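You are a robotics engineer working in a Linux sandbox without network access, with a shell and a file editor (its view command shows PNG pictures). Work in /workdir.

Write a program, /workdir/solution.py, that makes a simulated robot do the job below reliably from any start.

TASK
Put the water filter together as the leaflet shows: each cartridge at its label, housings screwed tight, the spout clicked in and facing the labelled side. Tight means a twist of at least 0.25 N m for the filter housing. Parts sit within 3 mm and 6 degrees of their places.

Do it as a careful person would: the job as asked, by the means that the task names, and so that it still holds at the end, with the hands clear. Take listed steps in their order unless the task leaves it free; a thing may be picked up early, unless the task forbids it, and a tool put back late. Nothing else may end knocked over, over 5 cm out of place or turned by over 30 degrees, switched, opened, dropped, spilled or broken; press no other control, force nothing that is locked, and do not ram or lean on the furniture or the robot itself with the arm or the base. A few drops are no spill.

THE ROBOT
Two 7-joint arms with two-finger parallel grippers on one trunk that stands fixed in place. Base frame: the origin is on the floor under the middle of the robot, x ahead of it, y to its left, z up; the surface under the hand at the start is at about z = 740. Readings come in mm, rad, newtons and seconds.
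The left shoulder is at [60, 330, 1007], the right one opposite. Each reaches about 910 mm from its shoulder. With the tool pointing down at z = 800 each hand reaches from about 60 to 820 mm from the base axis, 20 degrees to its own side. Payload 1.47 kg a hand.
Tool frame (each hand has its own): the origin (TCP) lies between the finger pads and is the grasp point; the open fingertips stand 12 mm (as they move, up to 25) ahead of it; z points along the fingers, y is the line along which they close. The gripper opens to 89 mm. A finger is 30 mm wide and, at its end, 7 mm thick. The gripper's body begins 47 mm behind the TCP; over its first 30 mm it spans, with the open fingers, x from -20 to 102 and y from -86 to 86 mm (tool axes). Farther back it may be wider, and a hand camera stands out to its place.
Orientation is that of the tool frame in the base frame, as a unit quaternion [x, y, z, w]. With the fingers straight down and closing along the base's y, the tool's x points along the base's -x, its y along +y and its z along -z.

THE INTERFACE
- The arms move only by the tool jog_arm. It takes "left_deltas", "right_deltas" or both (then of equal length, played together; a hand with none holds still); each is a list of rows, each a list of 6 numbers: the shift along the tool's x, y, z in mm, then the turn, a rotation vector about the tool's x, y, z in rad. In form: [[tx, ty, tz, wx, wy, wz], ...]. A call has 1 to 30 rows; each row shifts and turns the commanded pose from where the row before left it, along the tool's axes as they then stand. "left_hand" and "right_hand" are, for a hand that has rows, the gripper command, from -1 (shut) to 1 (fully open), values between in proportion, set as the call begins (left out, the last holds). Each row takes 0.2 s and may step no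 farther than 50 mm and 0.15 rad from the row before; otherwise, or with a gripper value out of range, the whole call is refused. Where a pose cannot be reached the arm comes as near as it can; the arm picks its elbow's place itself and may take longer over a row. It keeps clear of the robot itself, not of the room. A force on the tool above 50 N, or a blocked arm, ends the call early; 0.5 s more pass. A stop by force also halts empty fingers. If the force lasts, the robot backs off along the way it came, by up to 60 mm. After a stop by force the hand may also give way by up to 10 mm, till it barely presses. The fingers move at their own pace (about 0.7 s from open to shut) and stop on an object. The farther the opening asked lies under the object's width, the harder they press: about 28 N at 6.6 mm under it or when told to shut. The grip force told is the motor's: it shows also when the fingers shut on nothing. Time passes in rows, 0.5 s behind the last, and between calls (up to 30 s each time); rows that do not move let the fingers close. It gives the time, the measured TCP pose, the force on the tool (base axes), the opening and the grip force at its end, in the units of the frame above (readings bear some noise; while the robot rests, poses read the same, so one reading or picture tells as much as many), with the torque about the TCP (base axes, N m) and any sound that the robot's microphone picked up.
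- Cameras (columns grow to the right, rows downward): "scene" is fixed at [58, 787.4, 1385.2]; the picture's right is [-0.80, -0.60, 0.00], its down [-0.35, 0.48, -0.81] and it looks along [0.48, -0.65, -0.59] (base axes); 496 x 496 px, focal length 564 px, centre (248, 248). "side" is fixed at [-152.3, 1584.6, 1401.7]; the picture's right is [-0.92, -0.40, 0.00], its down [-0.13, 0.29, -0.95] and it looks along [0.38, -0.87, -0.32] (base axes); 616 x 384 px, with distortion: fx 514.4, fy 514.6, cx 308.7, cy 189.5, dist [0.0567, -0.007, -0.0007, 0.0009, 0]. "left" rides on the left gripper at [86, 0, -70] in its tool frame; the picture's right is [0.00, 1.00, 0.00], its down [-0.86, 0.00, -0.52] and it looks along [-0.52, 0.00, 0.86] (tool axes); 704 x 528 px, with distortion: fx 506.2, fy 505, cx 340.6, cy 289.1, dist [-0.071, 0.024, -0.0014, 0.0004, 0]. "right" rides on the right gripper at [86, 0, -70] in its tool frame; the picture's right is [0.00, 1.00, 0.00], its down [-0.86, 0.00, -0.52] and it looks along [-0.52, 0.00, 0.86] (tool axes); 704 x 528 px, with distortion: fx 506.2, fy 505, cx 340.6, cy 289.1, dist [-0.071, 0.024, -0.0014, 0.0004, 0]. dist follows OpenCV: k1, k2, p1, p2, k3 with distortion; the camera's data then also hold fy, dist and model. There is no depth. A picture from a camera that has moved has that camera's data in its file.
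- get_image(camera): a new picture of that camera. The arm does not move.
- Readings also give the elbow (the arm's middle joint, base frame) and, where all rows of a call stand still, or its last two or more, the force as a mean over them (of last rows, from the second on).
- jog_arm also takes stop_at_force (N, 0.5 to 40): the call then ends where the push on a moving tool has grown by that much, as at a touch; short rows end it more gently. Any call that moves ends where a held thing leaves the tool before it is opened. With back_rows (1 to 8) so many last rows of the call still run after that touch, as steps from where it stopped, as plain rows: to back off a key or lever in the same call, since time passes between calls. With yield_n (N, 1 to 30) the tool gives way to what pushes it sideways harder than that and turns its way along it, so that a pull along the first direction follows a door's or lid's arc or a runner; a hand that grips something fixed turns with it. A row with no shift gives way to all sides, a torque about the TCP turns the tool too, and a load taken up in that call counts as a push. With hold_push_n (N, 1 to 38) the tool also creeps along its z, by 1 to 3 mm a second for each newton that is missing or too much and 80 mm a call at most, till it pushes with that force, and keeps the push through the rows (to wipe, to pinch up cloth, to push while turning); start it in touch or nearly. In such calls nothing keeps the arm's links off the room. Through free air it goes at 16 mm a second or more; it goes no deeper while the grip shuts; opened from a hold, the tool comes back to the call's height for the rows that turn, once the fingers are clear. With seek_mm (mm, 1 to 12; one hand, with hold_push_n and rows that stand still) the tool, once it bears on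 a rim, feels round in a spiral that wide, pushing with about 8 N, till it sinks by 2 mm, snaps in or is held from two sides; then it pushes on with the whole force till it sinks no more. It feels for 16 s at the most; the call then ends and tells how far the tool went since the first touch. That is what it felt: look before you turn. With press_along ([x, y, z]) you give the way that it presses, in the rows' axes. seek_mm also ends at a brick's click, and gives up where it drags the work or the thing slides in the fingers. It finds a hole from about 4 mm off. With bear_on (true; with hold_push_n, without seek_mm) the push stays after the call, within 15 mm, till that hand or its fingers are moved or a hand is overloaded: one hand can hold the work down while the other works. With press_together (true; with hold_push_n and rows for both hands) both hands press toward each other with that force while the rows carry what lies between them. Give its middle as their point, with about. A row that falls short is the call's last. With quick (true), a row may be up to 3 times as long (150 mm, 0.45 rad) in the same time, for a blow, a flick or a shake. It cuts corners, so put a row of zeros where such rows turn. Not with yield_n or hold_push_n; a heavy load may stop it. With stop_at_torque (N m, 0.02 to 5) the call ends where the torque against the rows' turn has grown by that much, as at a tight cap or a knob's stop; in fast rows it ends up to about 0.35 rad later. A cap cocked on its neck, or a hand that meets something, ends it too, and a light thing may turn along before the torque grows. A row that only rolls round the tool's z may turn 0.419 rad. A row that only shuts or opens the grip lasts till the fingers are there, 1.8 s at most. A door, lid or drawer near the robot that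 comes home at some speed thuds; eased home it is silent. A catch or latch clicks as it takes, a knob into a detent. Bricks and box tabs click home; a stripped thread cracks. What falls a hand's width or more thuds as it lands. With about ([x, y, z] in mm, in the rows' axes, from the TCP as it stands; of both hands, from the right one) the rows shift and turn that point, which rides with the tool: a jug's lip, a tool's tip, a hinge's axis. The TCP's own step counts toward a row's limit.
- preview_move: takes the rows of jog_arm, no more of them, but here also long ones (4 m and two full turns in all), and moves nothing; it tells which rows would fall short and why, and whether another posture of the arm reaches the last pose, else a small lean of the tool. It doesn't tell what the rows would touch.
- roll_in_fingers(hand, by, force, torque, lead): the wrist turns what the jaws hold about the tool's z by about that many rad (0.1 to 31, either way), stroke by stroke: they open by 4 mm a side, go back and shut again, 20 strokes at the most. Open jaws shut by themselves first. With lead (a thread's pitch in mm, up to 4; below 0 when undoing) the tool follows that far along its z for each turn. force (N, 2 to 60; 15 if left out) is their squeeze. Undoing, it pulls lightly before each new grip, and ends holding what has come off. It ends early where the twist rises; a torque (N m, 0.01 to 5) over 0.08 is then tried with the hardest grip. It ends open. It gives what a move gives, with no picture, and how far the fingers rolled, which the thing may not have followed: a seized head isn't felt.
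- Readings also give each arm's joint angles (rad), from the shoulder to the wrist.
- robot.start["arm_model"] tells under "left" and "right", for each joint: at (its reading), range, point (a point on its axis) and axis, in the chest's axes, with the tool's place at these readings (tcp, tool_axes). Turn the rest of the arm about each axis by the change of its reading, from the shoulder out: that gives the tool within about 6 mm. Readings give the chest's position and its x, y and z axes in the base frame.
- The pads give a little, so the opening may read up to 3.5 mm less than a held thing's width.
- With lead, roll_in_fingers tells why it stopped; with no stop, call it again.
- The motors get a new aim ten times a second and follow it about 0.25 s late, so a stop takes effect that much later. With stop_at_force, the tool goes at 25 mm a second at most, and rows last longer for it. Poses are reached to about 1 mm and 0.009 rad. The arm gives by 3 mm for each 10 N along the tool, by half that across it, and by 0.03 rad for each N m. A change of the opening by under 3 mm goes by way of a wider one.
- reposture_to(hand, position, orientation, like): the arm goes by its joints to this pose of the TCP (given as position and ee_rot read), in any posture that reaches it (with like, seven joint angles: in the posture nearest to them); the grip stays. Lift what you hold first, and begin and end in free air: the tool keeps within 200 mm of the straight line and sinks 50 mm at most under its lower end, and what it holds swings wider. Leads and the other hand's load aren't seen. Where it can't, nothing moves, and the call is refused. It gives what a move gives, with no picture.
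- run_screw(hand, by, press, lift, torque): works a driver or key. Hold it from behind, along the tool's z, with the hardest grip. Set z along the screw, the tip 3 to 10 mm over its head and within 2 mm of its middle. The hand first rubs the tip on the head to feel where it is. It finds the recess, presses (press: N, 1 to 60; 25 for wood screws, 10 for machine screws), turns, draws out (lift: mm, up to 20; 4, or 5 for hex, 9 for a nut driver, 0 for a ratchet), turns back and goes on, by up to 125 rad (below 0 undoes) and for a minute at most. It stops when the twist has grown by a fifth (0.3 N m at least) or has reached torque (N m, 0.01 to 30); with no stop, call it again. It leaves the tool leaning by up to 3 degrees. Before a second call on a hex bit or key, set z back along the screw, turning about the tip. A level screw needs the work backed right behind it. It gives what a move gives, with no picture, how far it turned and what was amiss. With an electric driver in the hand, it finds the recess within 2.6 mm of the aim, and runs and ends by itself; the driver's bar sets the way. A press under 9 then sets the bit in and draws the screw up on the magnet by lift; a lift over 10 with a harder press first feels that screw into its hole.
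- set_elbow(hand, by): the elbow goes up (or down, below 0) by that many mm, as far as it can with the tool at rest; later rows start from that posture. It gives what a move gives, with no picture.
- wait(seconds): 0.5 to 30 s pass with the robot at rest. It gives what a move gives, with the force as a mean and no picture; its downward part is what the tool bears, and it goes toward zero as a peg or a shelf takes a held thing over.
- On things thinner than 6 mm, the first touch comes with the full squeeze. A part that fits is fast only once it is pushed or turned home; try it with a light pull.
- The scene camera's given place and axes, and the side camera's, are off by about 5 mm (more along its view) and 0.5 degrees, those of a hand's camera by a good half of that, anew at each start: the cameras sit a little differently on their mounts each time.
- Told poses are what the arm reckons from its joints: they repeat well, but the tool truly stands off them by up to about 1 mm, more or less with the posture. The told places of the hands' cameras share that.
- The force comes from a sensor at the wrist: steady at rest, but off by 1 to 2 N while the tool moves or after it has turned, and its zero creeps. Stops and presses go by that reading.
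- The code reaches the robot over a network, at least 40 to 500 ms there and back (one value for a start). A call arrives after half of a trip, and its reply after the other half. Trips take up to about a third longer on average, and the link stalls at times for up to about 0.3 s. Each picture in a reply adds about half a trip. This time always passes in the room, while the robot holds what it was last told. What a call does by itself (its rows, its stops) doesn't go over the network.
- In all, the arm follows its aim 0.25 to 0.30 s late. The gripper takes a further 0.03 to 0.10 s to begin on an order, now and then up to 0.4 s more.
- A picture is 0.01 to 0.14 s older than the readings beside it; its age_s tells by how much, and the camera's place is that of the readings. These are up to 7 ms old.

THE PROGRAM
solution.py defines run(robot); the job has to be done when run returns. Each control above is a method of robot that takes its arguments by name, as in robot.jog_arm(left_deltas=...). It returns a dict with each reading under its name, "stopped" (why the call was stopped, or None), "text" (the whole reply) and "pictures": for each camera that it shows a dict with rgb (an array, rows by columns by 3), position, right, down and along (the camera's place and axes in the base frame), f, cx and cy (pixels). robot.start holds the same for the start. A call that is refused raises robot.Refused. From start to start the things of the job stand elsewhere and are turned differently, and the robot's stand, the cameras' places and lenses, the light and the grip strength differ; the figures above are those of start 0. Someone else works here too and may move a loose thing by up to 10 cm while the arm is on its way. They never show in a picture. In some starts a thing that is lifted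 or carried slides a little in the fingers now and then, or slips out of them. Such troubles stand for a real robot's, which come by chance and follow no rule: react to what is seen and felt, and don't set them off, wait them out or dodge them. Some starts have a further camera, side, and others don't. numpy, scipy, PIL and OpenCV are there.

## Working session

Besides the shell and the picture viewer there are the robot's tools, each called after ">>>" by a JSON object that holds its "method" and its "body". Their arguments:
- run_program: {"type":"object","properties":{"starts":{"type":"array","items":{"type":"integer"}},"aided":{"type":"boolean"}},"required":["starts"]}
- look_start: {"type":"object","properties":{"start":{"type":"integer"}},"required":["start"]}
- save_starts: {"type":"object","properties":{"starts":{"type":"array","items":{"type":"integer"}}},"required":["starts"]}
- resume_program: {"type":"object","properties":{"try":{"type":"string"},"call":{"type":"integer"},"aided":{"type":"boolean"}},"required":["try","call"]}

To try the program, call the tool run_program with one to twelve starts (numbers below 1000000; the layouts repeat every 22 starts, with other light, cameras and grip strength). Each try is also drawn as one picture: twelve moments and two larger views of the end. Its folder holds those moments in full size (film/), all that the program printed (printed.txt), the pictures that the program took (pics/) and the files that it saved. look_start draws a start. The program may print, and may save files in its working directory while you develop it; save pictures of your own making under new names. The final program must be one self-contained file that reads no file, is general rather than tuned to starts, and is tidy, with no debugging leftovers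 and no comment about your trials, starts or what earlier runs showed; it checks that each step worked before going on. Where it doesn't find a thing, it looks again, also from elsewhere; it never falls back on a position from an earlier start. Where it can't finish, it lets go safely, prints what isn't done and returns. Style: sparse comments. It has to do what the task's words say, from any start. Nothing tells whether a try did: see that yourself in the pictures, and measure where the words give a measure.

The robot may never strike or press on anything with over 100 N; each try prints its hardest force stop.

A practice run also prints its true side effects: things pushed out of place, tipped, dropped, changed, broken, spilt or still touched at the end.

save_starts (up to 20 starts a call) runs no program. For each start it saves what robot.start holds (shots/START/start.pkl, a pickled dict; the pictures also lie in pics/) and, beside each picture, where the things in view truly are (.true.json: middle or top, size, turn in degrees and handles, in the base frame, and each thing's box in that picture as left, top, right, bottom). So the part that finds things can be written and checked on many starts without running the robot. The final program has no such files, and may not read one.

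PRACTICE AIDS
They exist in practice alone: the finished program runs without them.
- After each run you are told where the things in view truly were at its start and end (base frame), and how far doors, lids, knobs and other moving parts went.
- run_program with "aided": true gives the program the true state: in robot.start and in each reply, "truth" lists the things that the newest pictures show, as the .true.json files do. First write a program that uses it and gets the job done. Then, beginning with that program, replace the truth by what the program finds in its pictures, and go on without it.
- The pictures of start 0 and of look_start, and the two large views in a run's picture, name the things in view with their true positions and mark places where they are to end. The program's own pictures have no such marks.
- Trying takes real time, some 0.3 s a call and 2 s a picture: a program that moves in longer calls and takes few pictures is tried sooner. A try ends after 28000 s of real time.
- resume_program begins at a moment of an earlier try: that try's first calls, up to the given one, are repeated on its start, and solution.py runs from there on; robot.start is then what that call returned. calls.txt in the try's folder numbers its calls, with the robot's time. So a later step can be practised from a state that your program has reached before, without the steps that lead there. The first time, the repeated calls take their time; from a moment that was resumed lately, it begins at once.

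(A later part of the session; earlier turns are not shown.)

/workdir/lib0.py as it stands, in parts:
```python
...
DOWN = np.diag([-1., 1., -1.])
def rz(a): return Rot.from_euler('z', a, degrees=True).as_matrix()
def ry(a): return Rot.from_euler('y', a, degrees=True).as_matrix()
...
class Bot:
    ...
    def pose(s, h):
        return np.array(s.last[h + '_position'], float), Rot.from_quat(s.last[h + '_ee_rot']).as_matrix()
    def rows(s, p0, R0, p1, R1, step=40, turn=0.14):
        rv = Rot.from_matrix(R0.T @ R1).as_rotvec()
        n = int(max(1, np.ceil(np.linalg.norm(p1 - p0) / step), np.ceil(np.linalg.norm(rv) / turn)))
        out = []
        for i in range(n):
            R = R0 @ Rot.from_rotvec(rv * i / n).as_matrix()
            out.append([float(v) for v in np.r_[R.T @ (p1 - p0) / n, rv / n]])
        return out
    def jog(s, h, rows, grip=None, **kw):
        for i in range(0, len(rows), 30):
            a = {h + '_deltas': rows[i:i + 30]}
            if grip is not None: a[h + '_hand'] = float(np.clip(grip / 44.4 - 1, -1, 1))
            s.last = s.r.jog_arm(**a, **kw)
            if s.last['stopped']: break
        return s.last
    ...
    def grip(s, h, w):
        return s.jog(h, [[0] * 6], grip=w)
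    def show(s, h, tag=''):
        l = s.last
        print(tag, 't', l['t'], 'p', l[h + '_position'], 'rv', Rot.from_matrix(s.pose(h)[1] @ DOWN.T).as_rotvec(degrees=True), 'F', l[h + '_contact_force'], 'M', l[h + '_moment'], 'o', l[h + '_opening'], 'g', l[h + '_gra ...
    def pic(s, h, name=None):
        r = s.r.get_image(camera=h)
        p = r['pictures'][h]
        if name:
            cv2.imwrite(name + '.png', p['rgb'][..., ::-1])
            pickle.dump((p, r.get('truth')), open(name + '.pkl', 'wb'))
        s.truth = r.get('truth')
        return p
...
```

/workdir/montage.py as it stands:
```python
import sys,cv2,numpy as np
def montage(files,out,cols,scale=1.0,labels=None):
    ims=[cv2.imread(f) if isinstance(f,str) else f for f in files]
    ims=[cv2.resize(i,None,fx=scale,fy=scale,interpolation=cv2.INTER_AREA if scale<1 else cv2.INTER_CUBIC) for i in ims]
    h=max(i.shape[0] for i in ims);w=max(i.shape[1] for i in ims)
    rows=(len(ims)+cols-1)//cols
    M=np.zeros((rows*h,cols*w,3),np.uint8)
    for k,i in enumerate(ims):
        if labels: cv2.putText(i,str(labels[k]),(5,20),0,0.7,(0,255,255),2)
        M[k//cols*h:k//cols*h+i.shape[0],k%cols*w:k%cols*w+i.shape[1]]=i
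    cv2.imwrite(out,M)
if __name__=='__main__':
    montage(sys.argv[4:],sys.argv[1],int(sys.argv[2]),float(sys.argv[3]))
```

View /workdir/tmp/m.png

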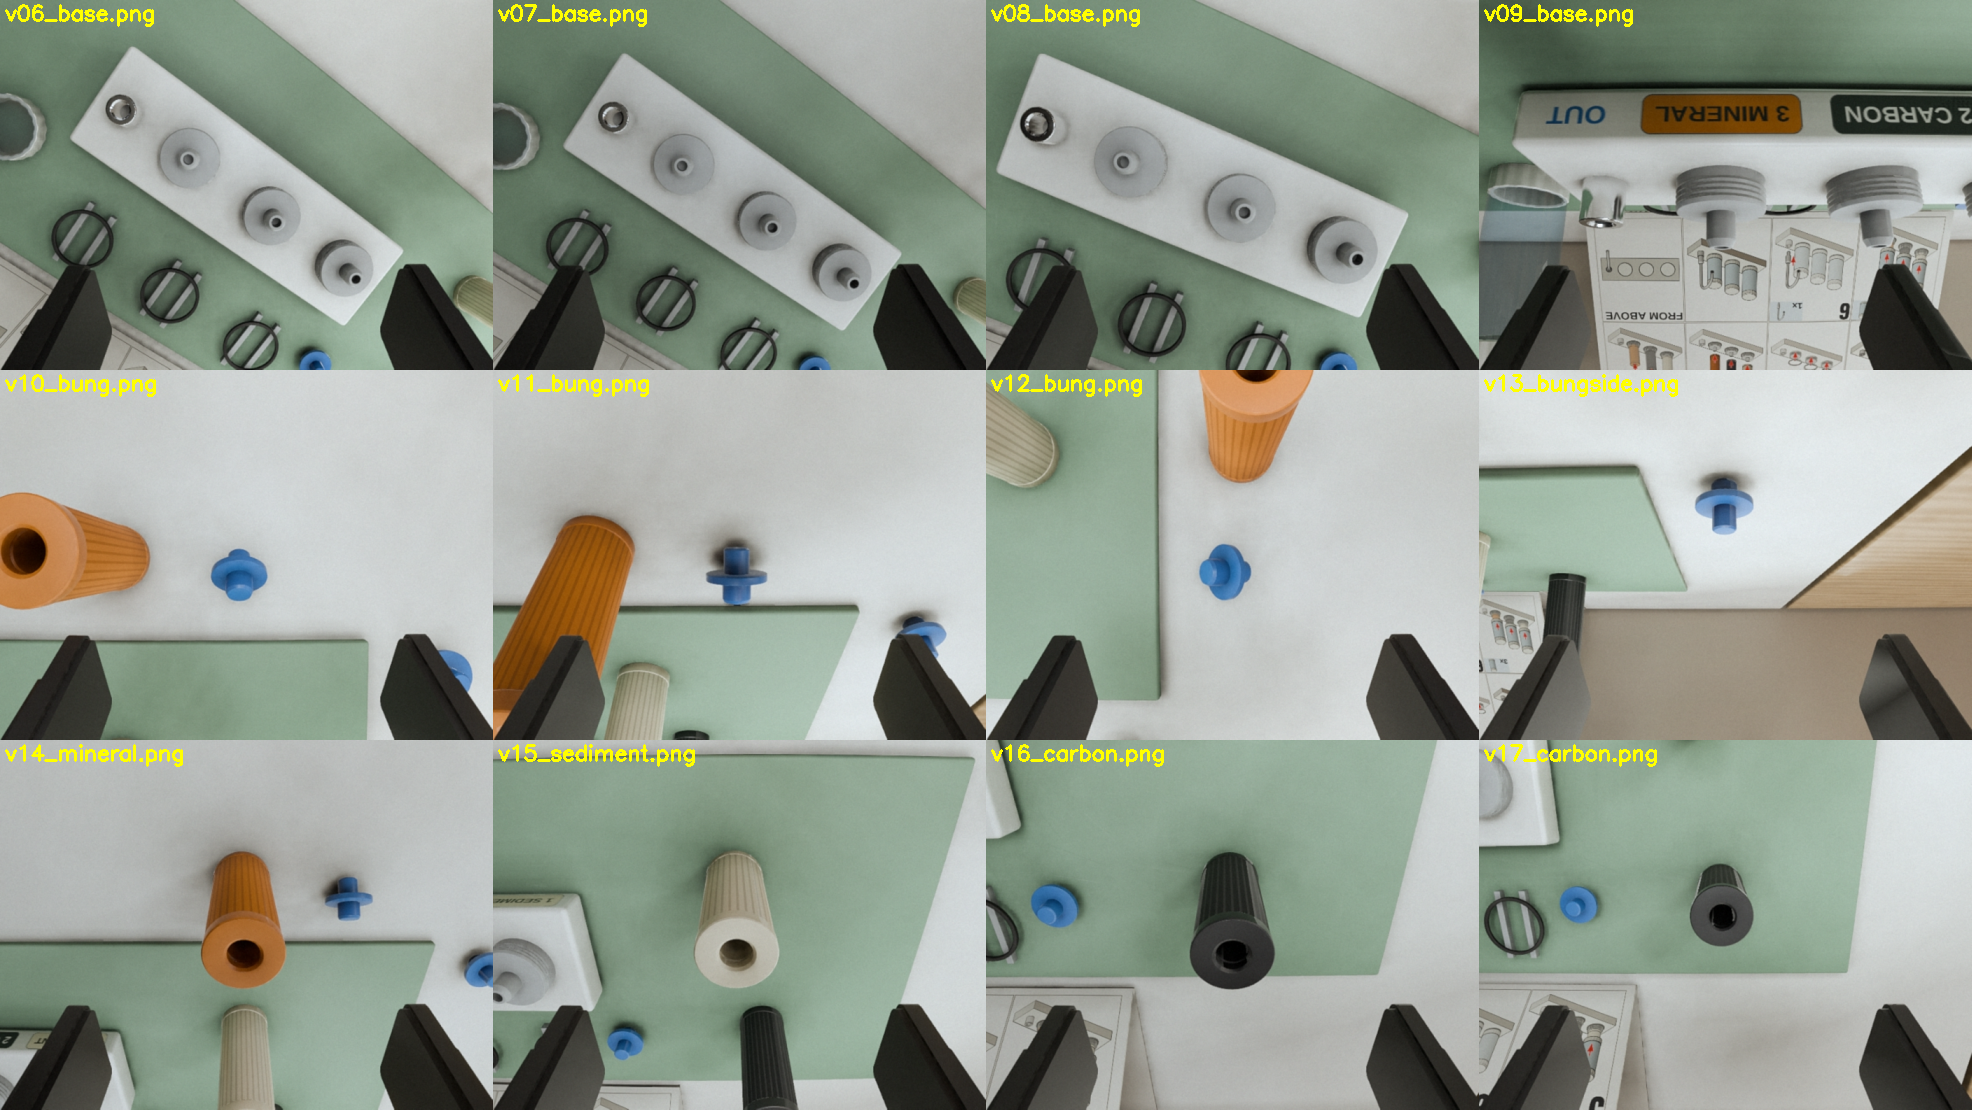

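View /workdir/tmp/m2.png

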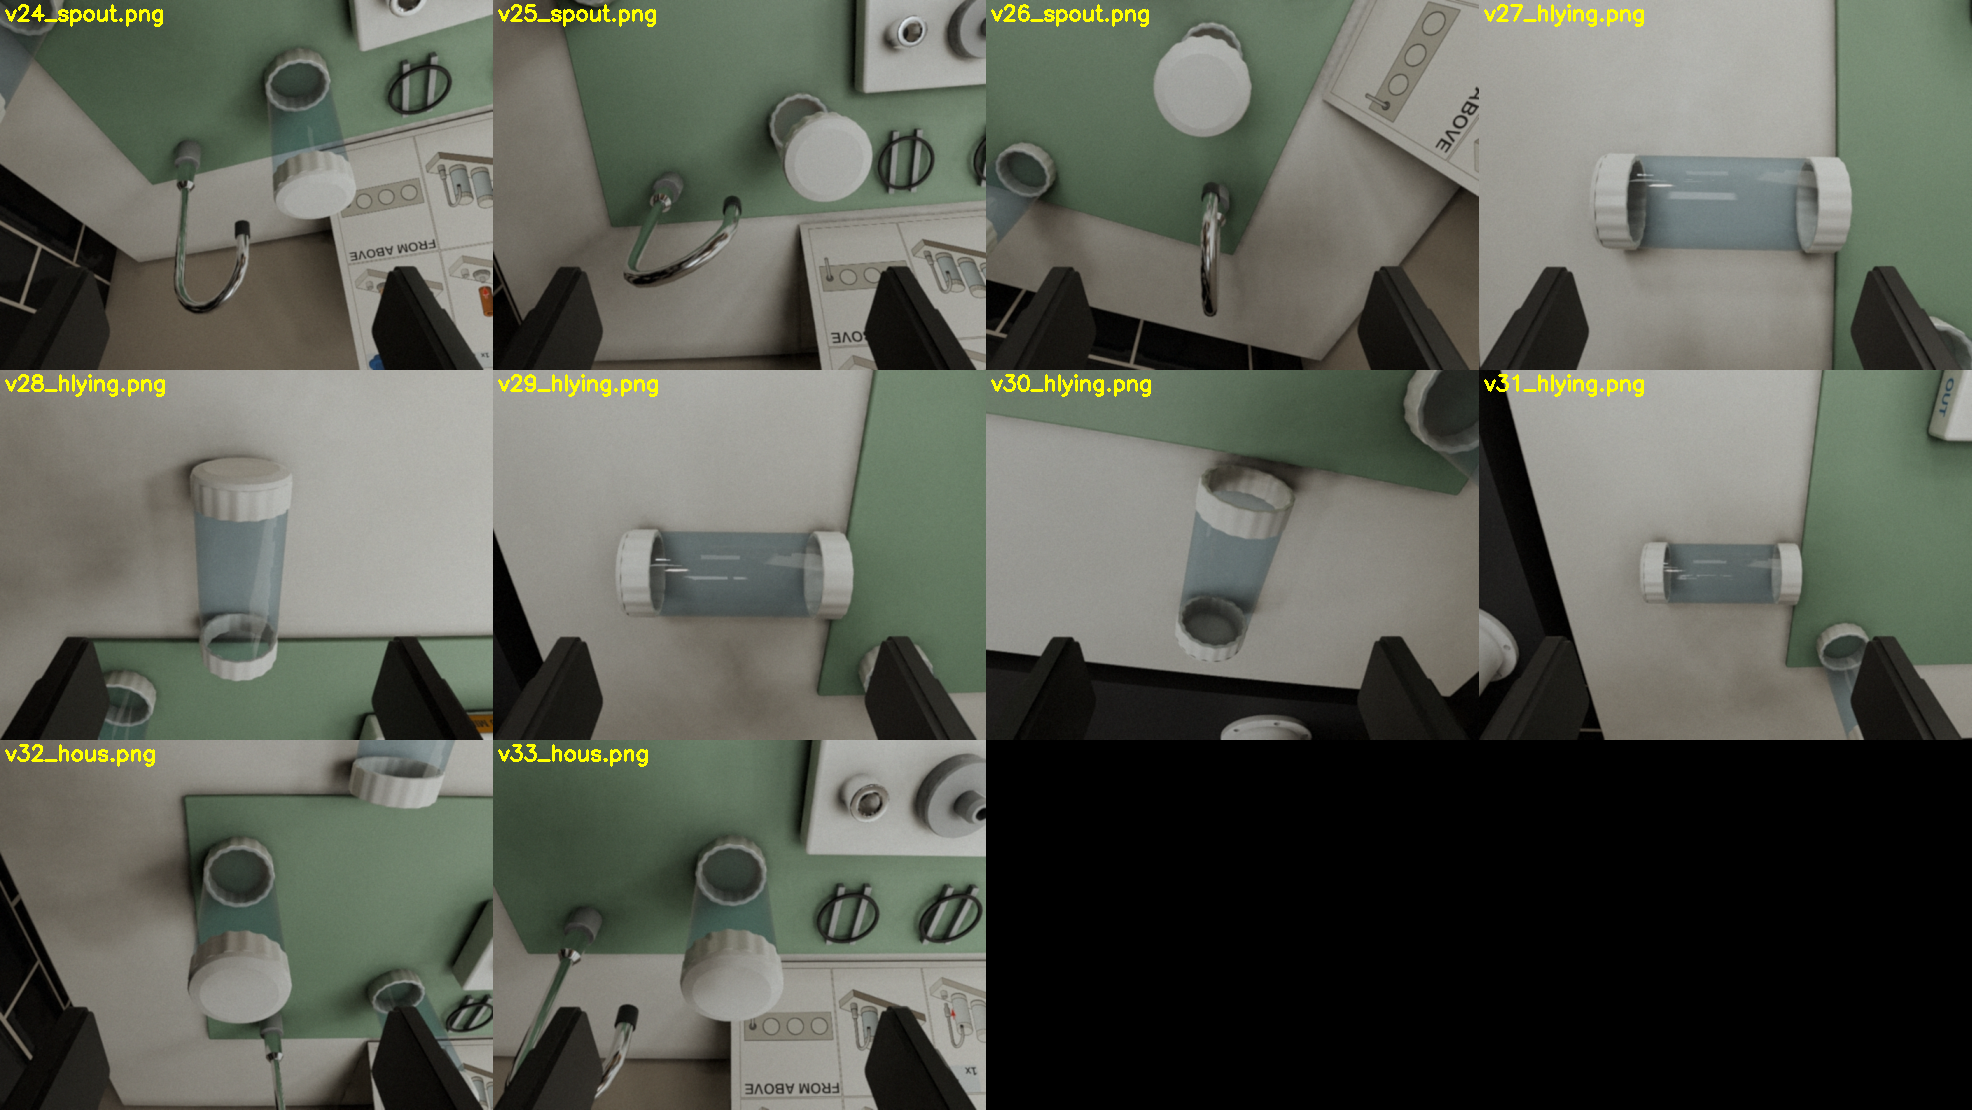

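```bash
cd /workdir; cat > cal0.py <<'E'
import numpy as np, cv2, pickle, glob
from scipy.spatial.transform import Rotation as Rot
from scipy.optimize import least_squares
np.set_printoptions(precision=2, suppress=True, linewidth=200)
class V:
    def __init__(s,f):
        d=pickle.load(open(f,'rb')); s.d=d; p=d['pic']; s.p=p; s.hand=d['hand']; s.name=f
        s.K=np.array([[p['f'],0,p['cx']],[0,p['fy'],p['cy']],[0,0,1]]); s.D=np.array(p['dist'])
        s.R0=Rot.from_matrix(np.c_[p['right'],p['down'],p['along']]).as_matrix(); s.c0=np.array(p['position']); s.rgb=p['rgb']; s.set(np.zeros(6))
    def set(s,x):
        s.c=s.c0+s.R0@x[:3]; s.R=s.R0@Rot.from_rotvec(x[3:6]*1e-3).as_matrix()
    def norm(s,uv):
        n=cv2.undistortPointsIter(np.array(uv,float).reshape(-1,1,2),s.K,s.D,None,None,(3,30,1e-9)).reshape(-1,2); return np.c_[n,np.ones(len(n))]
    def proj(s,P):
        return cv2.projectPoints((np.atleast_2d(P)-s.c)@s.R,np.zeros(3),np.zeros(3),s.K,s.D)[0].reshape(-1,2)
    def plane(s,uv,z):
        d=s.norm(uv)@s.R.T; return s.c+d*((z-s.c[2])/d[:,2])[:,None]
def calib(vs):
    sift=cv2.SIFT_create(2500,contrastThreshold=0.02)
    F=[sift.detectAndCompute(cv2.cvtColor(v.rgb,cv2.COLOR_RGB2GRAY),None) for v in vs]
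    pairs=[]
    def epi(a,b,na,nb):
        da=na@a.R.T; db=nb@b.R.T; da/=np.linalg.norm(da,axis=1)[:,None]; db/=np.linalg.norm(db,axis=1)[:,None]
        t=b.c-a.c; n1=np.cross(t,da); n2=np.cross(t,db)
        return 500*(n1*db).sum(1)/np.sqrt((n1**2).sum(1)+(n2**2).sum(1))
    for i in range(len(vs)):
        for j in range(i):
            if np.linalg.norm(vs[i].c-vs[j].c)<40: continue
            m=cv2.BFMatcher().knnMatch(F[i][1],F[j][1],k=2)
            m=[a for a,b in m if a.distance<0.7*b.distance]
            if len(m)<8: continue
            na=vs[i].norm(np.array([F[i][0][a.queryIdx].pt for a in m])-0.25); nb=vs[j].norm(np.array([F[j][0][a.trainIdx].pt for a in m])-0.25)
            ok=abs(epi(vs[i],vs[j],na,nb))<12
            if ok.sum()>8: pairs.append((i,j,na[ok],nb[ok]))
    def res(x):
        for v in vs: v.set(x)
        return np.concatenate([epi(vs[i],vs[j],a,b) for i,j,a,b in pairs]+[x[:3]/10,x[3:]/20])
    r=least_squares(res,np.zeros(6),loss='soft_l1');r=least_squares(res,r.x,loss='cauchy',f_scale=0.5)
    print(len(pairs),len(r.fun),'x',r.x,'med before',np.median(abs(res(np.zeros(6)))),'after',np.median(abs(res(r.x))))
    return r.x
if __name__=='__main__':
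    print(cv2.__version__,np.__version__)
    vs=[V(f) for f in sorted(glob.glob('runs/004_start14/v*.pkl'))]
    X={}
    for h in('left','right'):
        w=[v for v in vs if v.hand==h]
        p,R=w[0].d['pose']; print(h,'cam in tool',R.T@(w[0].c0-p),R.T@w[0].R0[:,2],w[0].K[[0,1,0,1],[0,1,2,2]],w[0].D)
        X[h]=calib(w)
    pickle.dump(X,open('tmp/X14.pkl','wb'))
E
python3 cal0.py; python3 -c "
import pickle,numpy as np
from scipy.spatial.transform import Rotation as Rot
np.set_printoptions(precision=2, suppress=True, linewidth=200)
for i in list(range(8))+[22,23]:
    s=pickle.load(open(f'shots/{i}/start.pkl','rb'))
    for h in('left','right')[i%2:i%2+1]:
        p=s['pictures'][h];R=Rot.from_quat(s[h+'_ee_rot']).as_matrix()
        print(i,h,s[h+'_position'],R.T@(p['position']-s[h+'_position']),R.T@p['along'],p['f'],p['cx'],p['cy'],p['dist'][:2],np.array(s[h+'_joint angles']),s['chest position'])
"
```

```text
4.12.0 2.3.5
left cam in tool [ 86.6   0.5 -69. ] [-0.52 -0.    0.86] [506.2 505.  340.6 289.1] [-0.07  0.02 -0.    0.    0.  ]
48 2464 x [-1.43  1.89  5.05  2.75 -0.1   1.98] med before 1.5035861567486357 after 0.30241918360747
right cam in tool [ 85.96   0.04 -70.37] [-0.52 -0.    0.86] [506.2 505.  340.6 289.1] [-0.07  0.02 -0.    0.    0.  ]
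42 3047 x [-1.14  0.5   2.28  1.68  1.99  0.44] med before 0.46375101457660534 after 0.22676698563401518
0 left [422.0, 189.7, 1082.7] [ 86.7   0.1 -69.2] [-0.52  0.    0.85] 506.2 340.6 289.1 [-0.07  0.02] [ 0.93 -0.35 -0.46  2.02 -0.15  1.44 -2.63] [0.1, 0.1, 1007.0]
1 right [356.1, -163.7, 1091.4] [ 86.    -0.07 -70.4 ] [-0.52  0.    0.86] 506.2 340.6 289.1 [-0.07  0.02] [ 1.11 -0.53 -0.44  2.12 -0.22  1.51 -2.4 ] [-0.0, -0.1, 1007.0]
2 left [449.0, 112.5, 1033.1] [ 86.9  -0.5 -68.3] [-0.52  0.    0.85] 506.2 340.6 289.1 [-0.07  0.02] [ 0.47 -0.11  0.03  1.98  0.    1.28 -2.63] [-0.1, 0.0, 1007.0]
3 right [371.9, -123.6, 1071.2] [ 86.26   0.07 -70.47] [-0.52  0.    0.86] 506.2 340.6 289.1 [-0.07  0.02] [ 0.76 -0.36 -0.15  2.1  -0.05  1.4  -2.51] [0.1, -0.0, 1007.0]
4 left [447.3, 236.2, 1046.7] [ 86.46  -0.03 -68.67] [-0.52  0.    0.86] 506.2 340.6 289.1 [-0.07  0.02] [ 1.52 -0.61 -0.98  2.07 -0.5   1.46 -2.45] [0.0, 0.0, 1007.1]
5 right [357.9, -158.9, 1120.2] [ 86.4  -0.1 -70.8] [-0.52  0.    0.86] 506.2 340.6 289.1 [-0.07  0.02] [ 1.13 -0.5  -0.44  2.02 -0.2   1.58 -2.4 ] [0.2, 0.0, 1006.9]
6 left [426.4, 179.7, 1079.5] [ 86.2   0.3 -68.8] [-0.52 -0.    0.86] 506.2 340.6 289.1 [-0.07  0.02] [ 1.41 -0.45 -0.81  1.99 -0.32  1.47 -2.46] [0.1, 0.0, 1006.9]
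7 right [384.3, -257.8, 1063.3] [ 86.26  -0.23 -70.77] [-0.52 -0.    0.86] 506.2 340.6 289.1 [-0.07  0.02] [ 1.28 -0.76 -0.73  2.21 -0.47  1.55 -2.43] [-0.1, -0.0, 1006.9]
22 left [366.9, 135.6, 1133.1] [ 86.1    0.43 -68.5 ] [-0.52  0.    0.86] 506.2 340.6 289.1 [-0.07  0.02] [ 1.03 -0.39 -0.35  1.92 -0.13  1.59 -2.44] [0.1, 0.0, 1007.1]
23 right [430.1, -170.4, 1033.8] [ 86.76  -0.17 -70.77] [-0.52 -0.    0.86] 506.2 340.6 289.1 [-0.07  0.02] [ 1.44 -0.43 -0.86  2.1  -0.34  1.34 -2.44] [0.0, 0.1, 1007.0]
```

```bash
cd /workdir; cat > meas.py <<'E'
from cal0 import *
from montage import montage
X=pickle.load(open('tmp/X14.pkl','rb'))
vs=[V(f) for f in sorted(glob.glob('runs/004_start14/v*.pkl'))]
for v in vs: v.set(X[v.hand]); v.f=cv2.GaussianBlur(v.rgb.astype(np.float32),(0,0),0.7)
def circle(c,r,a0=0,a1=360,n=48,ax=(0,0,1)):
    ax=np.array(ax,float); u=np.cross([0,1,0.01] if abs(ax[1])<.9 else [1,0,0],ax); u/=np.linalg.norm(u); w=np.cross(ax,u)
    a=np.radians(np.linspace(a0,a1,n,endpoint=False))[:,None]
    return np.array(c)+r*(np.cos(a)*u+np.sin(a)*w), -np.sin(a)*u+np.cos(a)*w
def line(a,b,n=20):
    a=np.array(a,float);b=np.array(b,float);t=np.linspace(0,1,n)[:,None]
    return a+(b-a)*t, np.tile((b-a)/np.linalg.norm(b-a),(n,1))
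def cat(L): return np.vstack([l[0] for l in L]),np.vstack([l[1] for l in L])
def fit(model,x,views,spans=(8,5,3,2,2)):
    x=np.array(x,float)
    for sp in spans:
        obs=[]
        for v in views:
            P,T=model(x,v); uv=v.proj(P); t=v.proj(P+T*.2)-uv; t/=np.linalg.norm(t,axis=1)[:,None]; n=np.c_[-t[:,1],t[:,0]]
            s=np.arange(-sp-1,sp+1.01,.25); q=(uv[:,None]+n[:,None]*s[None,:,None]).astype(np.float32)
            I=cv2.remap(v.f,q[...,0],q[...,1],cv2.INTER_CUBIC); g=np.linalg.norm(I[:,8:]-I[:,:-8],axis=2); k=g.argmax(1)
            ok=(k>0)&(k<g.shape[1]-1)&(g.max(1)>6)&(uv[:,0]>5)&(uv[:,0]<698)&(uv[:,1]>5)&(uv[:,1]<522)
            obs.append((v,ok,uv+n*s[4:-4][k][:,None],n))
        x0=x.copy()
        r=least_squares(lambda x:np.concatenate([((v.proj(model(x,v)[0])-q)*n).sum(1)[ok] for v,ok,q,n in obs]+[(x-x0)*.05]),x,loss='cauchy',f_scale=sp/4); x=r.x
    print(x,'n',len(r.fun),'med',round(np.median(abs(r.fun)),2)); return x
def ortho(v,o,u,w,ur,wr,s=6):
    a,b=np.meshgrid(np.arange(ur[0],ur[1],1/s),np.arange(wr[1],wr[0],-1/s))
    P=np.array(o)+a[...,None]*np.array(u)+b[...,None]*np.array(w)
    q=v.proj(P.reshape(-1,3)).reshape(*a.shape,2).astype(np.float32)
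    I=cv2.remap(v.rgb[...,::-1],q[...,0],q[...,1],cv2.INTER_CUBIC).copy()
    for t in range(int(np.ceil(ur[0]/10))*10,int(ur[1]),10):
        X_=int((t-ur[0])*s); cv2.line(I,(X_,0),(X_,8),(0,255,255)); cv2.putText(I,str(t),(X_-10,20),0,.4,(0,255,255))
        for t2 in range(int(np.ceil(wr[0]/10))*10,int(wr[1]),10): cv2.circle(I,(X_,int((wr[1]-t2)*s)),1,(0,0,255),-1)
    for t in range(int(np.ceil(wr[0]/10))*10,int(wr[1]),10):
        Y=int((wr[1]-t)*s); cv2.line(I,(0,Y),(8,Y),(0,255,255)); cv2.putText(I,str(t),(10,Y+4),0,.4,(0,255,255))
    return I
E
cat > tmp/a.py <<'E'
from meas import *
B=[vs[i] for i in (5,6,8,23)]
def rect(x,v):
    cx,cy,z,a,b=x
    return cat([line([cx+s*a,cy-b+8,z],[cx+s*a,cy+b-8,z]) for s in(1,-1)]+[line([cx-a+8,cy+s*b,z],[cx+a-8,cy+s*b,z]) for s in (1,-1)])
fit(rect,[593,65,778,48,155],B)
ims=[ortho(vs[8],[593,65,796],[0,-1,0],[1,0,0],(-160,160),(-50,50),5),ortho(vs[23],[593,65,818],[0,-1,0],[1,0,0],(-160,160),(-50,50),5),ortho(vs[9],[593,65,0],[0,-1,0],[0,0,1],(-50,150),(760,823),8)]
montage(ims,'tmp/m.png',1)
E
PYTHONPATH=. python3 tmp/a.py
```

```text
Traceback (most recent call last):
  File "/workdir/tmp/a.py", line 1, in <module>
    from meas import *
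  File "/workdir/meas.py", line 1, in <module>
    from cal0 import *
  File "/workdir/cal0.py", line 1, in <module>
    import numpy as np, cv2, pickle, glob
ModuleNotFoundError: No module named 'cv2'
```

View /workdir/tmp/m.png

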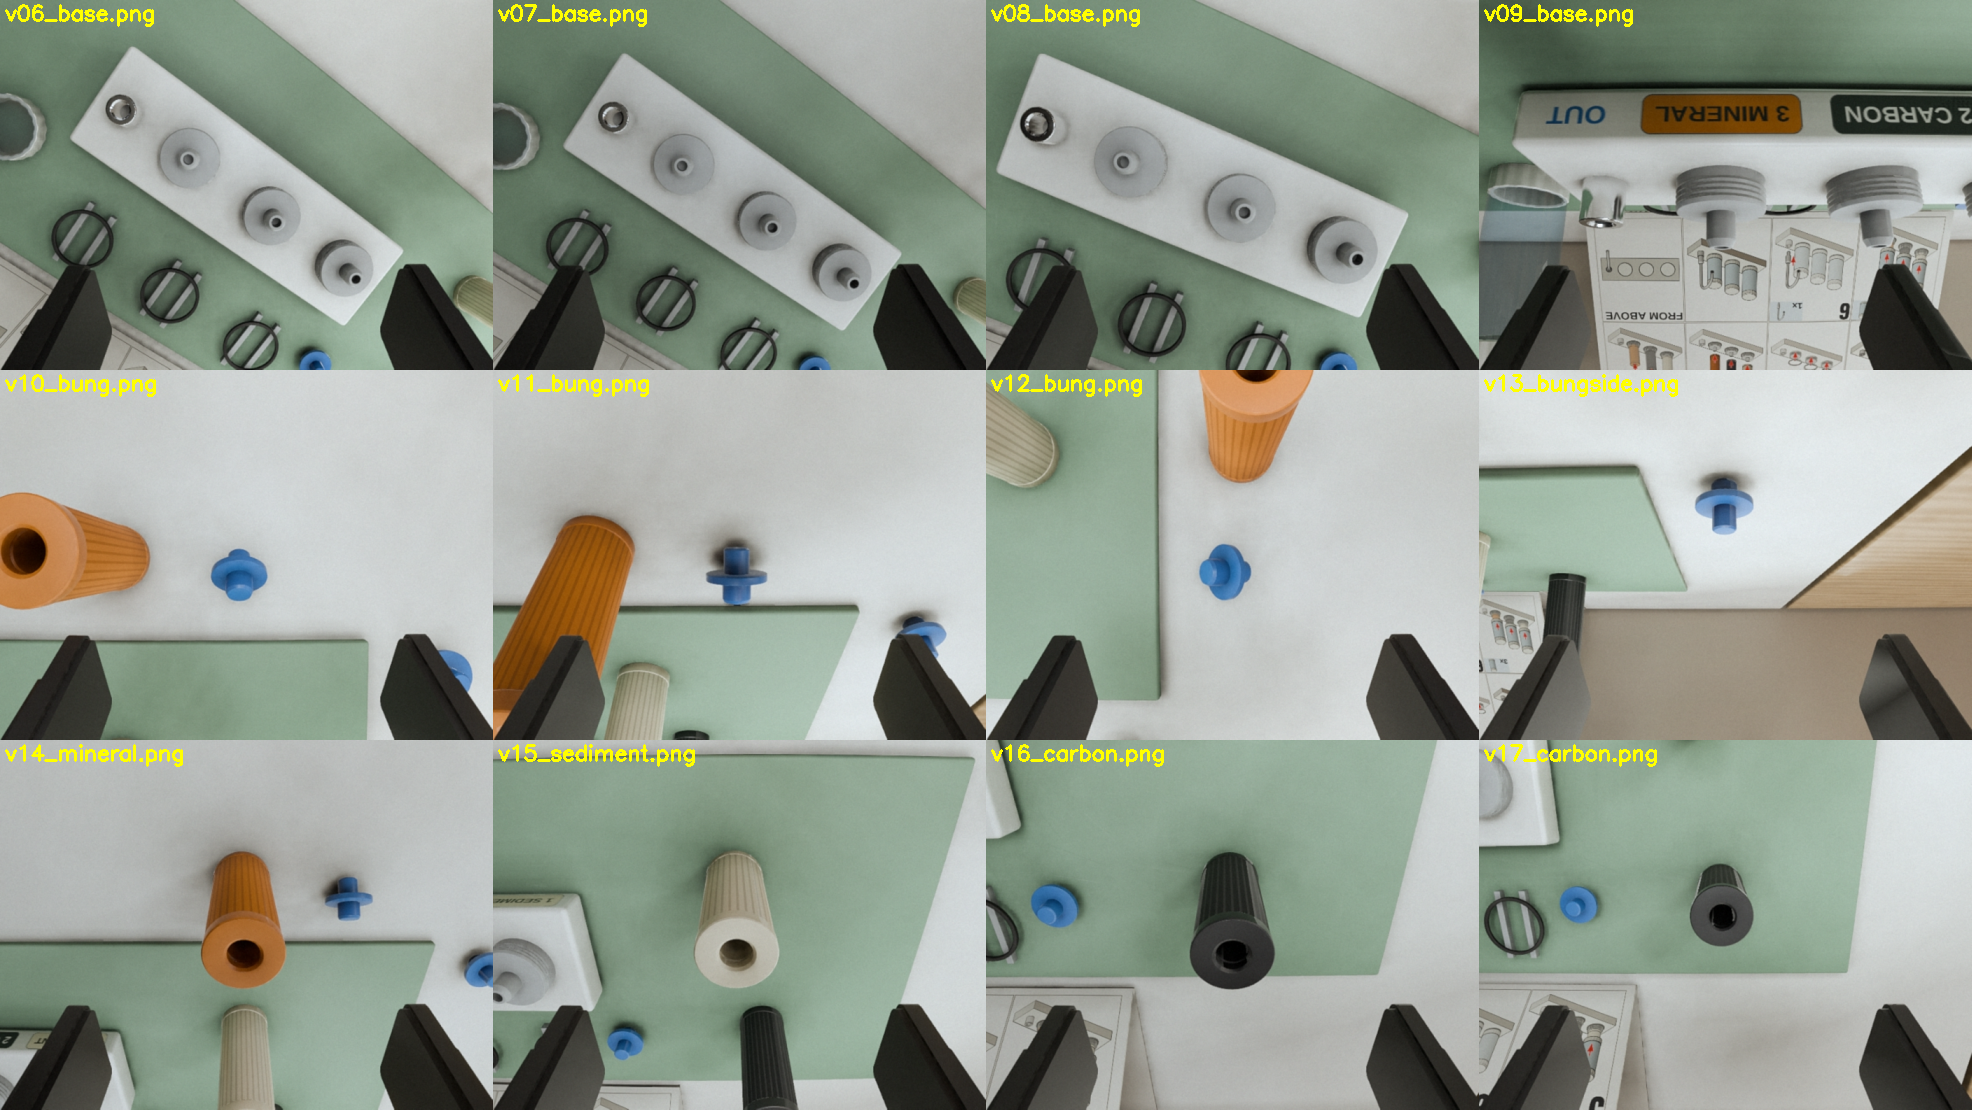

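```bash
cd /workdir; cat > py <<'E'
#!/bin/bash
cd /workdir; rm -f tmp/m.png; PYTHONPATH=/workdir:$PYTHONPATH exec python3 "$@"
E
chmod +x py; ./py tmp/a.py
```

```text
[592.71  65.94 776.16  47.94 155.19] n 267 med 0.23
```

View /workdir/tmp/m.png

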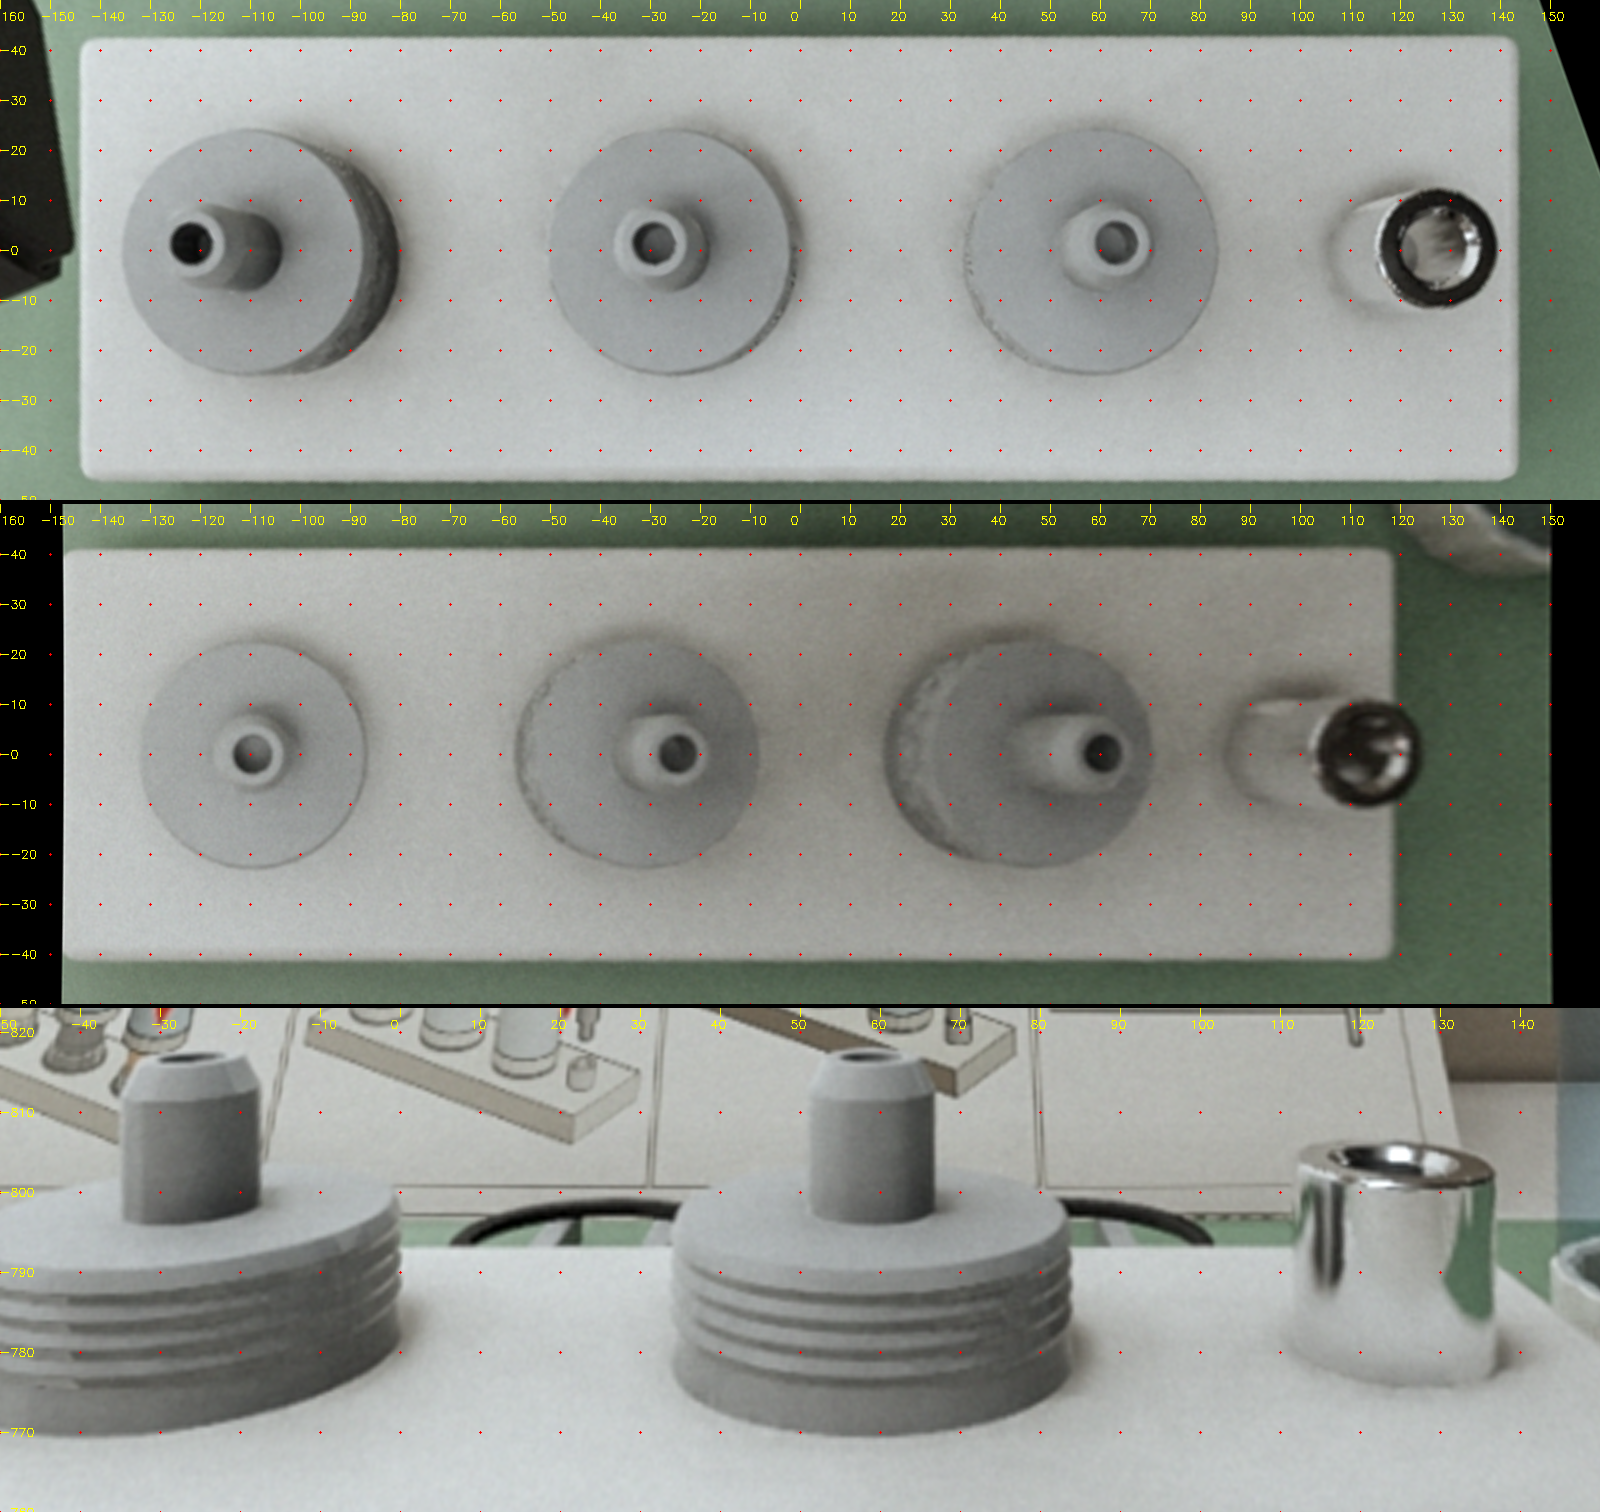

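```bash
cd /workdir; cat > tmp/a.py <<'E'
from meas import *
B=[vs[i] for i in (5,6,8,23,25,33,0,18)]
for y in (175,90,5): fit(lambda x,v:circle(x[:3],x[3],n=24),[593,y,818,4],B[:4],(4,3,2,2))
for y in (90,): fit(lambda x,v:circle(x[:3],x[3]),[593,y,798,24.5],B[:4],(3,2,2))
fit(lambda x,v:circle(x[:3],x[3]),[593,-60,804,12],B[:6],(3,2,2))
print('seal');fit(lambda x,v:cat([circle(x[:3],x[3]),circle(x[:3],x[4])]),[718,65,758,29,25],[vs[i] for i in (6,8,5,23,4)],(3,2,2))
print('cart');
fit(lambda x,v:cat([circle([*x[:2],853],x[2]),circle([*x[:2],853],x[3])]),[536,337,21,9],[vs[15]],(4,3,2,2))
fit(lambda x,v:cat([circle([*x[:2],853],x[2]),circle([*x[:2],853],x[3])]),[682,363,21,9],[vs[16],vs[17]],(4,3,2,2))
a=np.radians(110); d=[np.cos(a),np.sin(a),0]
ims=[ortho(vs[13],[475,541,740],[0,-1,0],[0,0,1],(-25,25),(-10,40),8),
ortho(vs[11],[410,413,754],[0,-1,0],[-.8,0,-.6],(-25,25),(-25,25),8),
ortho(vs[15],[536,337,853],[0,-1,0],[1,0,0],(-25,25),(-25,25),8),
ortho(vs[25],[668,-145,892],[0,-1,0],[1,0,0],(-40,40),(-40,40),5)]
i2=[ortho(vs[27],[444,-215,769.5],[-1,0,0],[0,1,0],(-20,165),(-42,42),4),ortho(vs[24],[710,-248,750],[0,0,1],d,(-5,210),(-18,92),4)]
top=np.hstack([i[:400,:400] for i in ims]); bot=np.zeros((440,1600,3),np.uint8); bot[:336,:740]=i2[0]; bot[:440,740:]=i2[1]
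cv2.imwrite('tmp/m.png',np.vstack([top,bot]))
print([t for t in vs[24].d['truth'] if t['name'] in('filter spout','leaflet')])
E
./py tmp/a.py
```

```text
[592.55 174.91 817.61   3.73] n 97 med 0.43
[592.72  89.83 818.35   3.76] n 92 med 0.43
[592.64   5.45 818.93   3.86] n 85 med 0.43
[592.44  91.28 796.06  24.24] n 171 med 0.39
[592.72 -59.64 802.92  11.29] n 242 med 0.59
seal
[718.04  65.68 756.1   29.34  25.28] n 414 med 0.32
cart
[535.97 338.85  20.53   9.49] n 89 med 0.28
[681.43 364.58  20.76   8.28] n 168 med 0.31
[{'name': 'filter spout', 'centre': [710.0, -248.0, 852.0], 'size': [20.0, 92.0, 201.0], 'yaw': -160.0, 'tilt': 2, 'foot_top_z': [750.0, 953.0]}, {'name': 'leaflet', 'centre': [883.0, 65.0, 873.0], 'size': [420.0, 193.0, 265.0], 'yaw': -90.0, 'tilt': 0, 'foot_top_z': [740.0, 1005.0]}]
```

View /workdir/tmp/m.png

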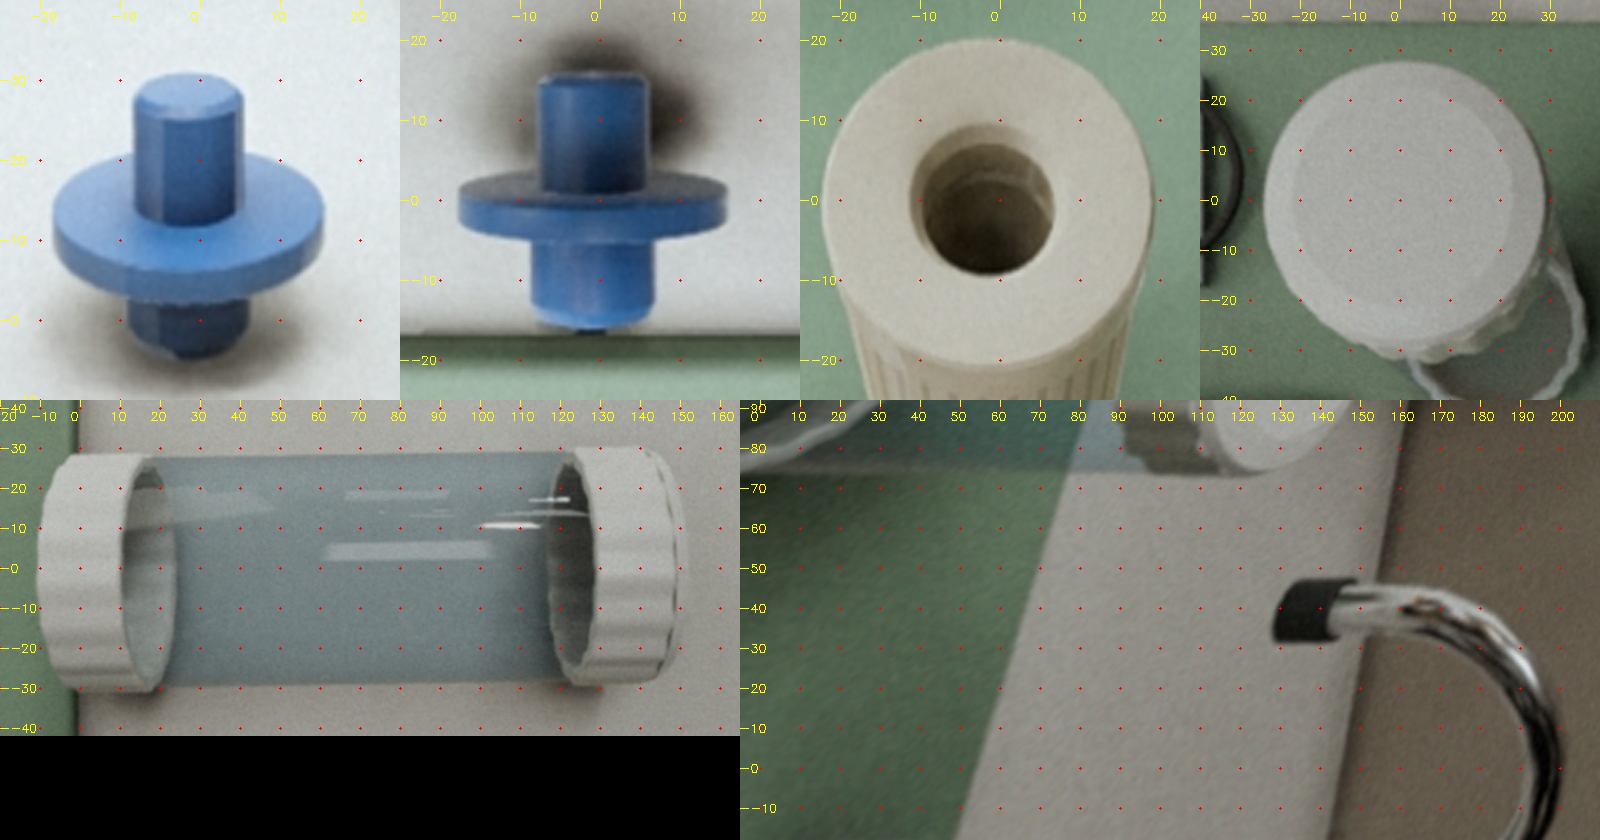

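```bash
cd /workdir; cat >> lib0.py <<'E'
LOG = open('log.txt', 'w')
_print = print
def print(*a): _print(*a, file=LOG, flush=True)
def tip(w): return 12 + np.sqrt(55 ** 2 - (35.465 - (88.8 - w) / 2) ** 2) - 42.04
def extra(r):
    skip = ('t:', 'left_', 'right_', 'chest', 'left joints', 'right joints')
    return ' | '.join(l for l in r['text'].split('\n') if not l.startswith(skip))
class B2(Bot):
    def go(s, h, p, R=None, **kw):
        p0, R0 = s.pose(h)
        st = kw.pop('step', 40)
        return s.jog(h, s.rows(p0, R0, np.array(p, float), R0 if R is None else R, st), **kw)
    def travel(s, h, p, R, z, grip=None):
        p0, R0 = s.pose(h)
        if p0[2] < z - 3: s.go(h, [p0[0], p0[1], z], step=25)
        s.go(h, [p[0], p[1], z], R, grip=grip)
        s.go(h, p, R, step=25); s.go(h, p, R)
    def tr(s, names, cam='scene'):
        s.pic(cam)
        o = [t for t in s.truth if any(n in t['name'] for n in names)]
        print('   truth', [(t['name'][-8:], t['centre'], t['yaw'], t['tilt']) for t in o])
        return o
    def sh(s, h, tag):
        s.show(h, tag); e = extra(s.last)
        if e: print('   TEXT', e)
E
cat > e3.py <<'E'
def run(robot):
    b = B2(robot)
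    T = robot.start['truth']
    def get(n): return sorted([np.array(t['centre']) for t in T if t['name'] == n], key=lambda c: -c[1])
    base = get('filter base')[0]
    boss = [np.array([base[0], base[1] + d, 0]) for d in (110, 25, -60)]
    Z = np.array([0, 0, 1.])
    h = 'left'
    for i in range(3): b.jog(h, [[0] * 6]); b.sh(h, 'zero')
    for i in range(3): b.jog(h, [[0.3, 0, 0, 0, 0, 0]]); b.sh(h, 'small')
    b.go('right', [350, -400, 1060], rz(-45) @ DOWN)
    for i, c in enumerate(get('housing seal')):
        h = 'left' if c[1] > 0 else 'right'
        if h == 'right': b.go('left', [350, 400, 1060], rz(45) @ DOWN)
        R = ry(-10) @ DOWN
        off = -R[:, 2] * (tip(58) - 4.5)
        b.travel(h, c + off + Z * 20, R, 960, grip=70)
        b.go(h, c + off, R, stop_at_force=5); b.sh(h, 'at seal')
        b.grip(h, 54); b.sh(h, 'gripped')
        b.pic(h, 'seal%d_a' % i)
        b.travel(h, boss[i] + Z * 806 + off, R, 850); b.sh(h, 'over')
        b.pic(h, 'seal%d_b' % i); b.tr(['seal'])
        b.go(h, boss[i] + Z * 786 + off, R, stop_at_force=4, step=3); b.sh(h, 'down')
        b.grip(h, 68)
        b.go(h, boss[i] + Z * 830 + off, R); b.pic(h, 'seal%d_c' % i); b.tr(['seal', 'base'])
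    b.travel('right', [350, -400, 1060], rz(-45) @ DOWN, 1060)
    h = 'left'
    def yawR(p, tilt=0): return rz(max(0, np.degrees(np.arctan2(p[1] - 330, p[0] - 60)) + 30)) @ ry(-tilt) @ DOWN
    for i, n in enumerate(['sediment', 'carbon', 'mineral']):
        c = get(n + ' cartridge')[0]
        b.travel(h, c + Z * 90, yawR(c), 970, grip=70)
        b.go(h, c + Z * 45, stop_at_force=5); b.grip(h, 34); b.sh(h, 'gripped')
        R = yawR(boss[i])
        b.travel(h, boss[i] + Z * (825 + 97.5), R, 1020); b.sh(h, 'over')
        b.pic(h, 'cart%d_a' % i); b.tr([n])
        b.go(h, boss[i] + Z * (795 + 97.5), R, stop_at_force=5, step=3); b.sh(h, 'down'); b.tr([n])
        b.go(h, boss[i] + Z * (788 + 97.5), R, stop_at_force=20, step=2); b.sh(h, 'down2'); b.tr([n])
        b.grip(h, 60); b.go(h, boss[i] + Z * 960, R); b.pic(h, 'cart%d_b' % i); b.tr([n, 'base'])
    for i, c in enumerate(get('cartridge bung')):
        R = yawR(c, 5); off = -R[:, 2] * (tip(14) - 4.5)
        b.travel(h, c + Z * 40 + off, R, 980, grip=45)
        b.go(h, c + Z * 8 + off, stop_at_force=5); b.grip(h, 6); b.sh(h, 'gripped')
        R = yawR(boss[i], 5); off = -R[:, 2] * (tip(14) - 4.5)
        b.travel(h, boss[i] + Z * (908 + 23) + off, R, 990); b.sh(h, 'over')
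        b.pic(h, 'bung%d_a' % i); b.tr(['bung'])
        b.go(h, boss[i] + Z * (888 + 23) + off, R, stop_at_force=4, step=2); b.sh(h, 'down'); b.tr(['bung'])
        b.go(h, boss[i] + Z * (882 + 23) + off, R, stop_at_force=15, step=2); b.sh(h, 'down2'); b.tr(['bung'])
        b.grip(h, 40); b.go(h, boss[i] + Z * 980, R); b.pic(h, 'bung%d_b' % i); b.tr(['bung', 'base'])
E
cat lib0.py e3.py > solution.py
```

```text
(no output)
```

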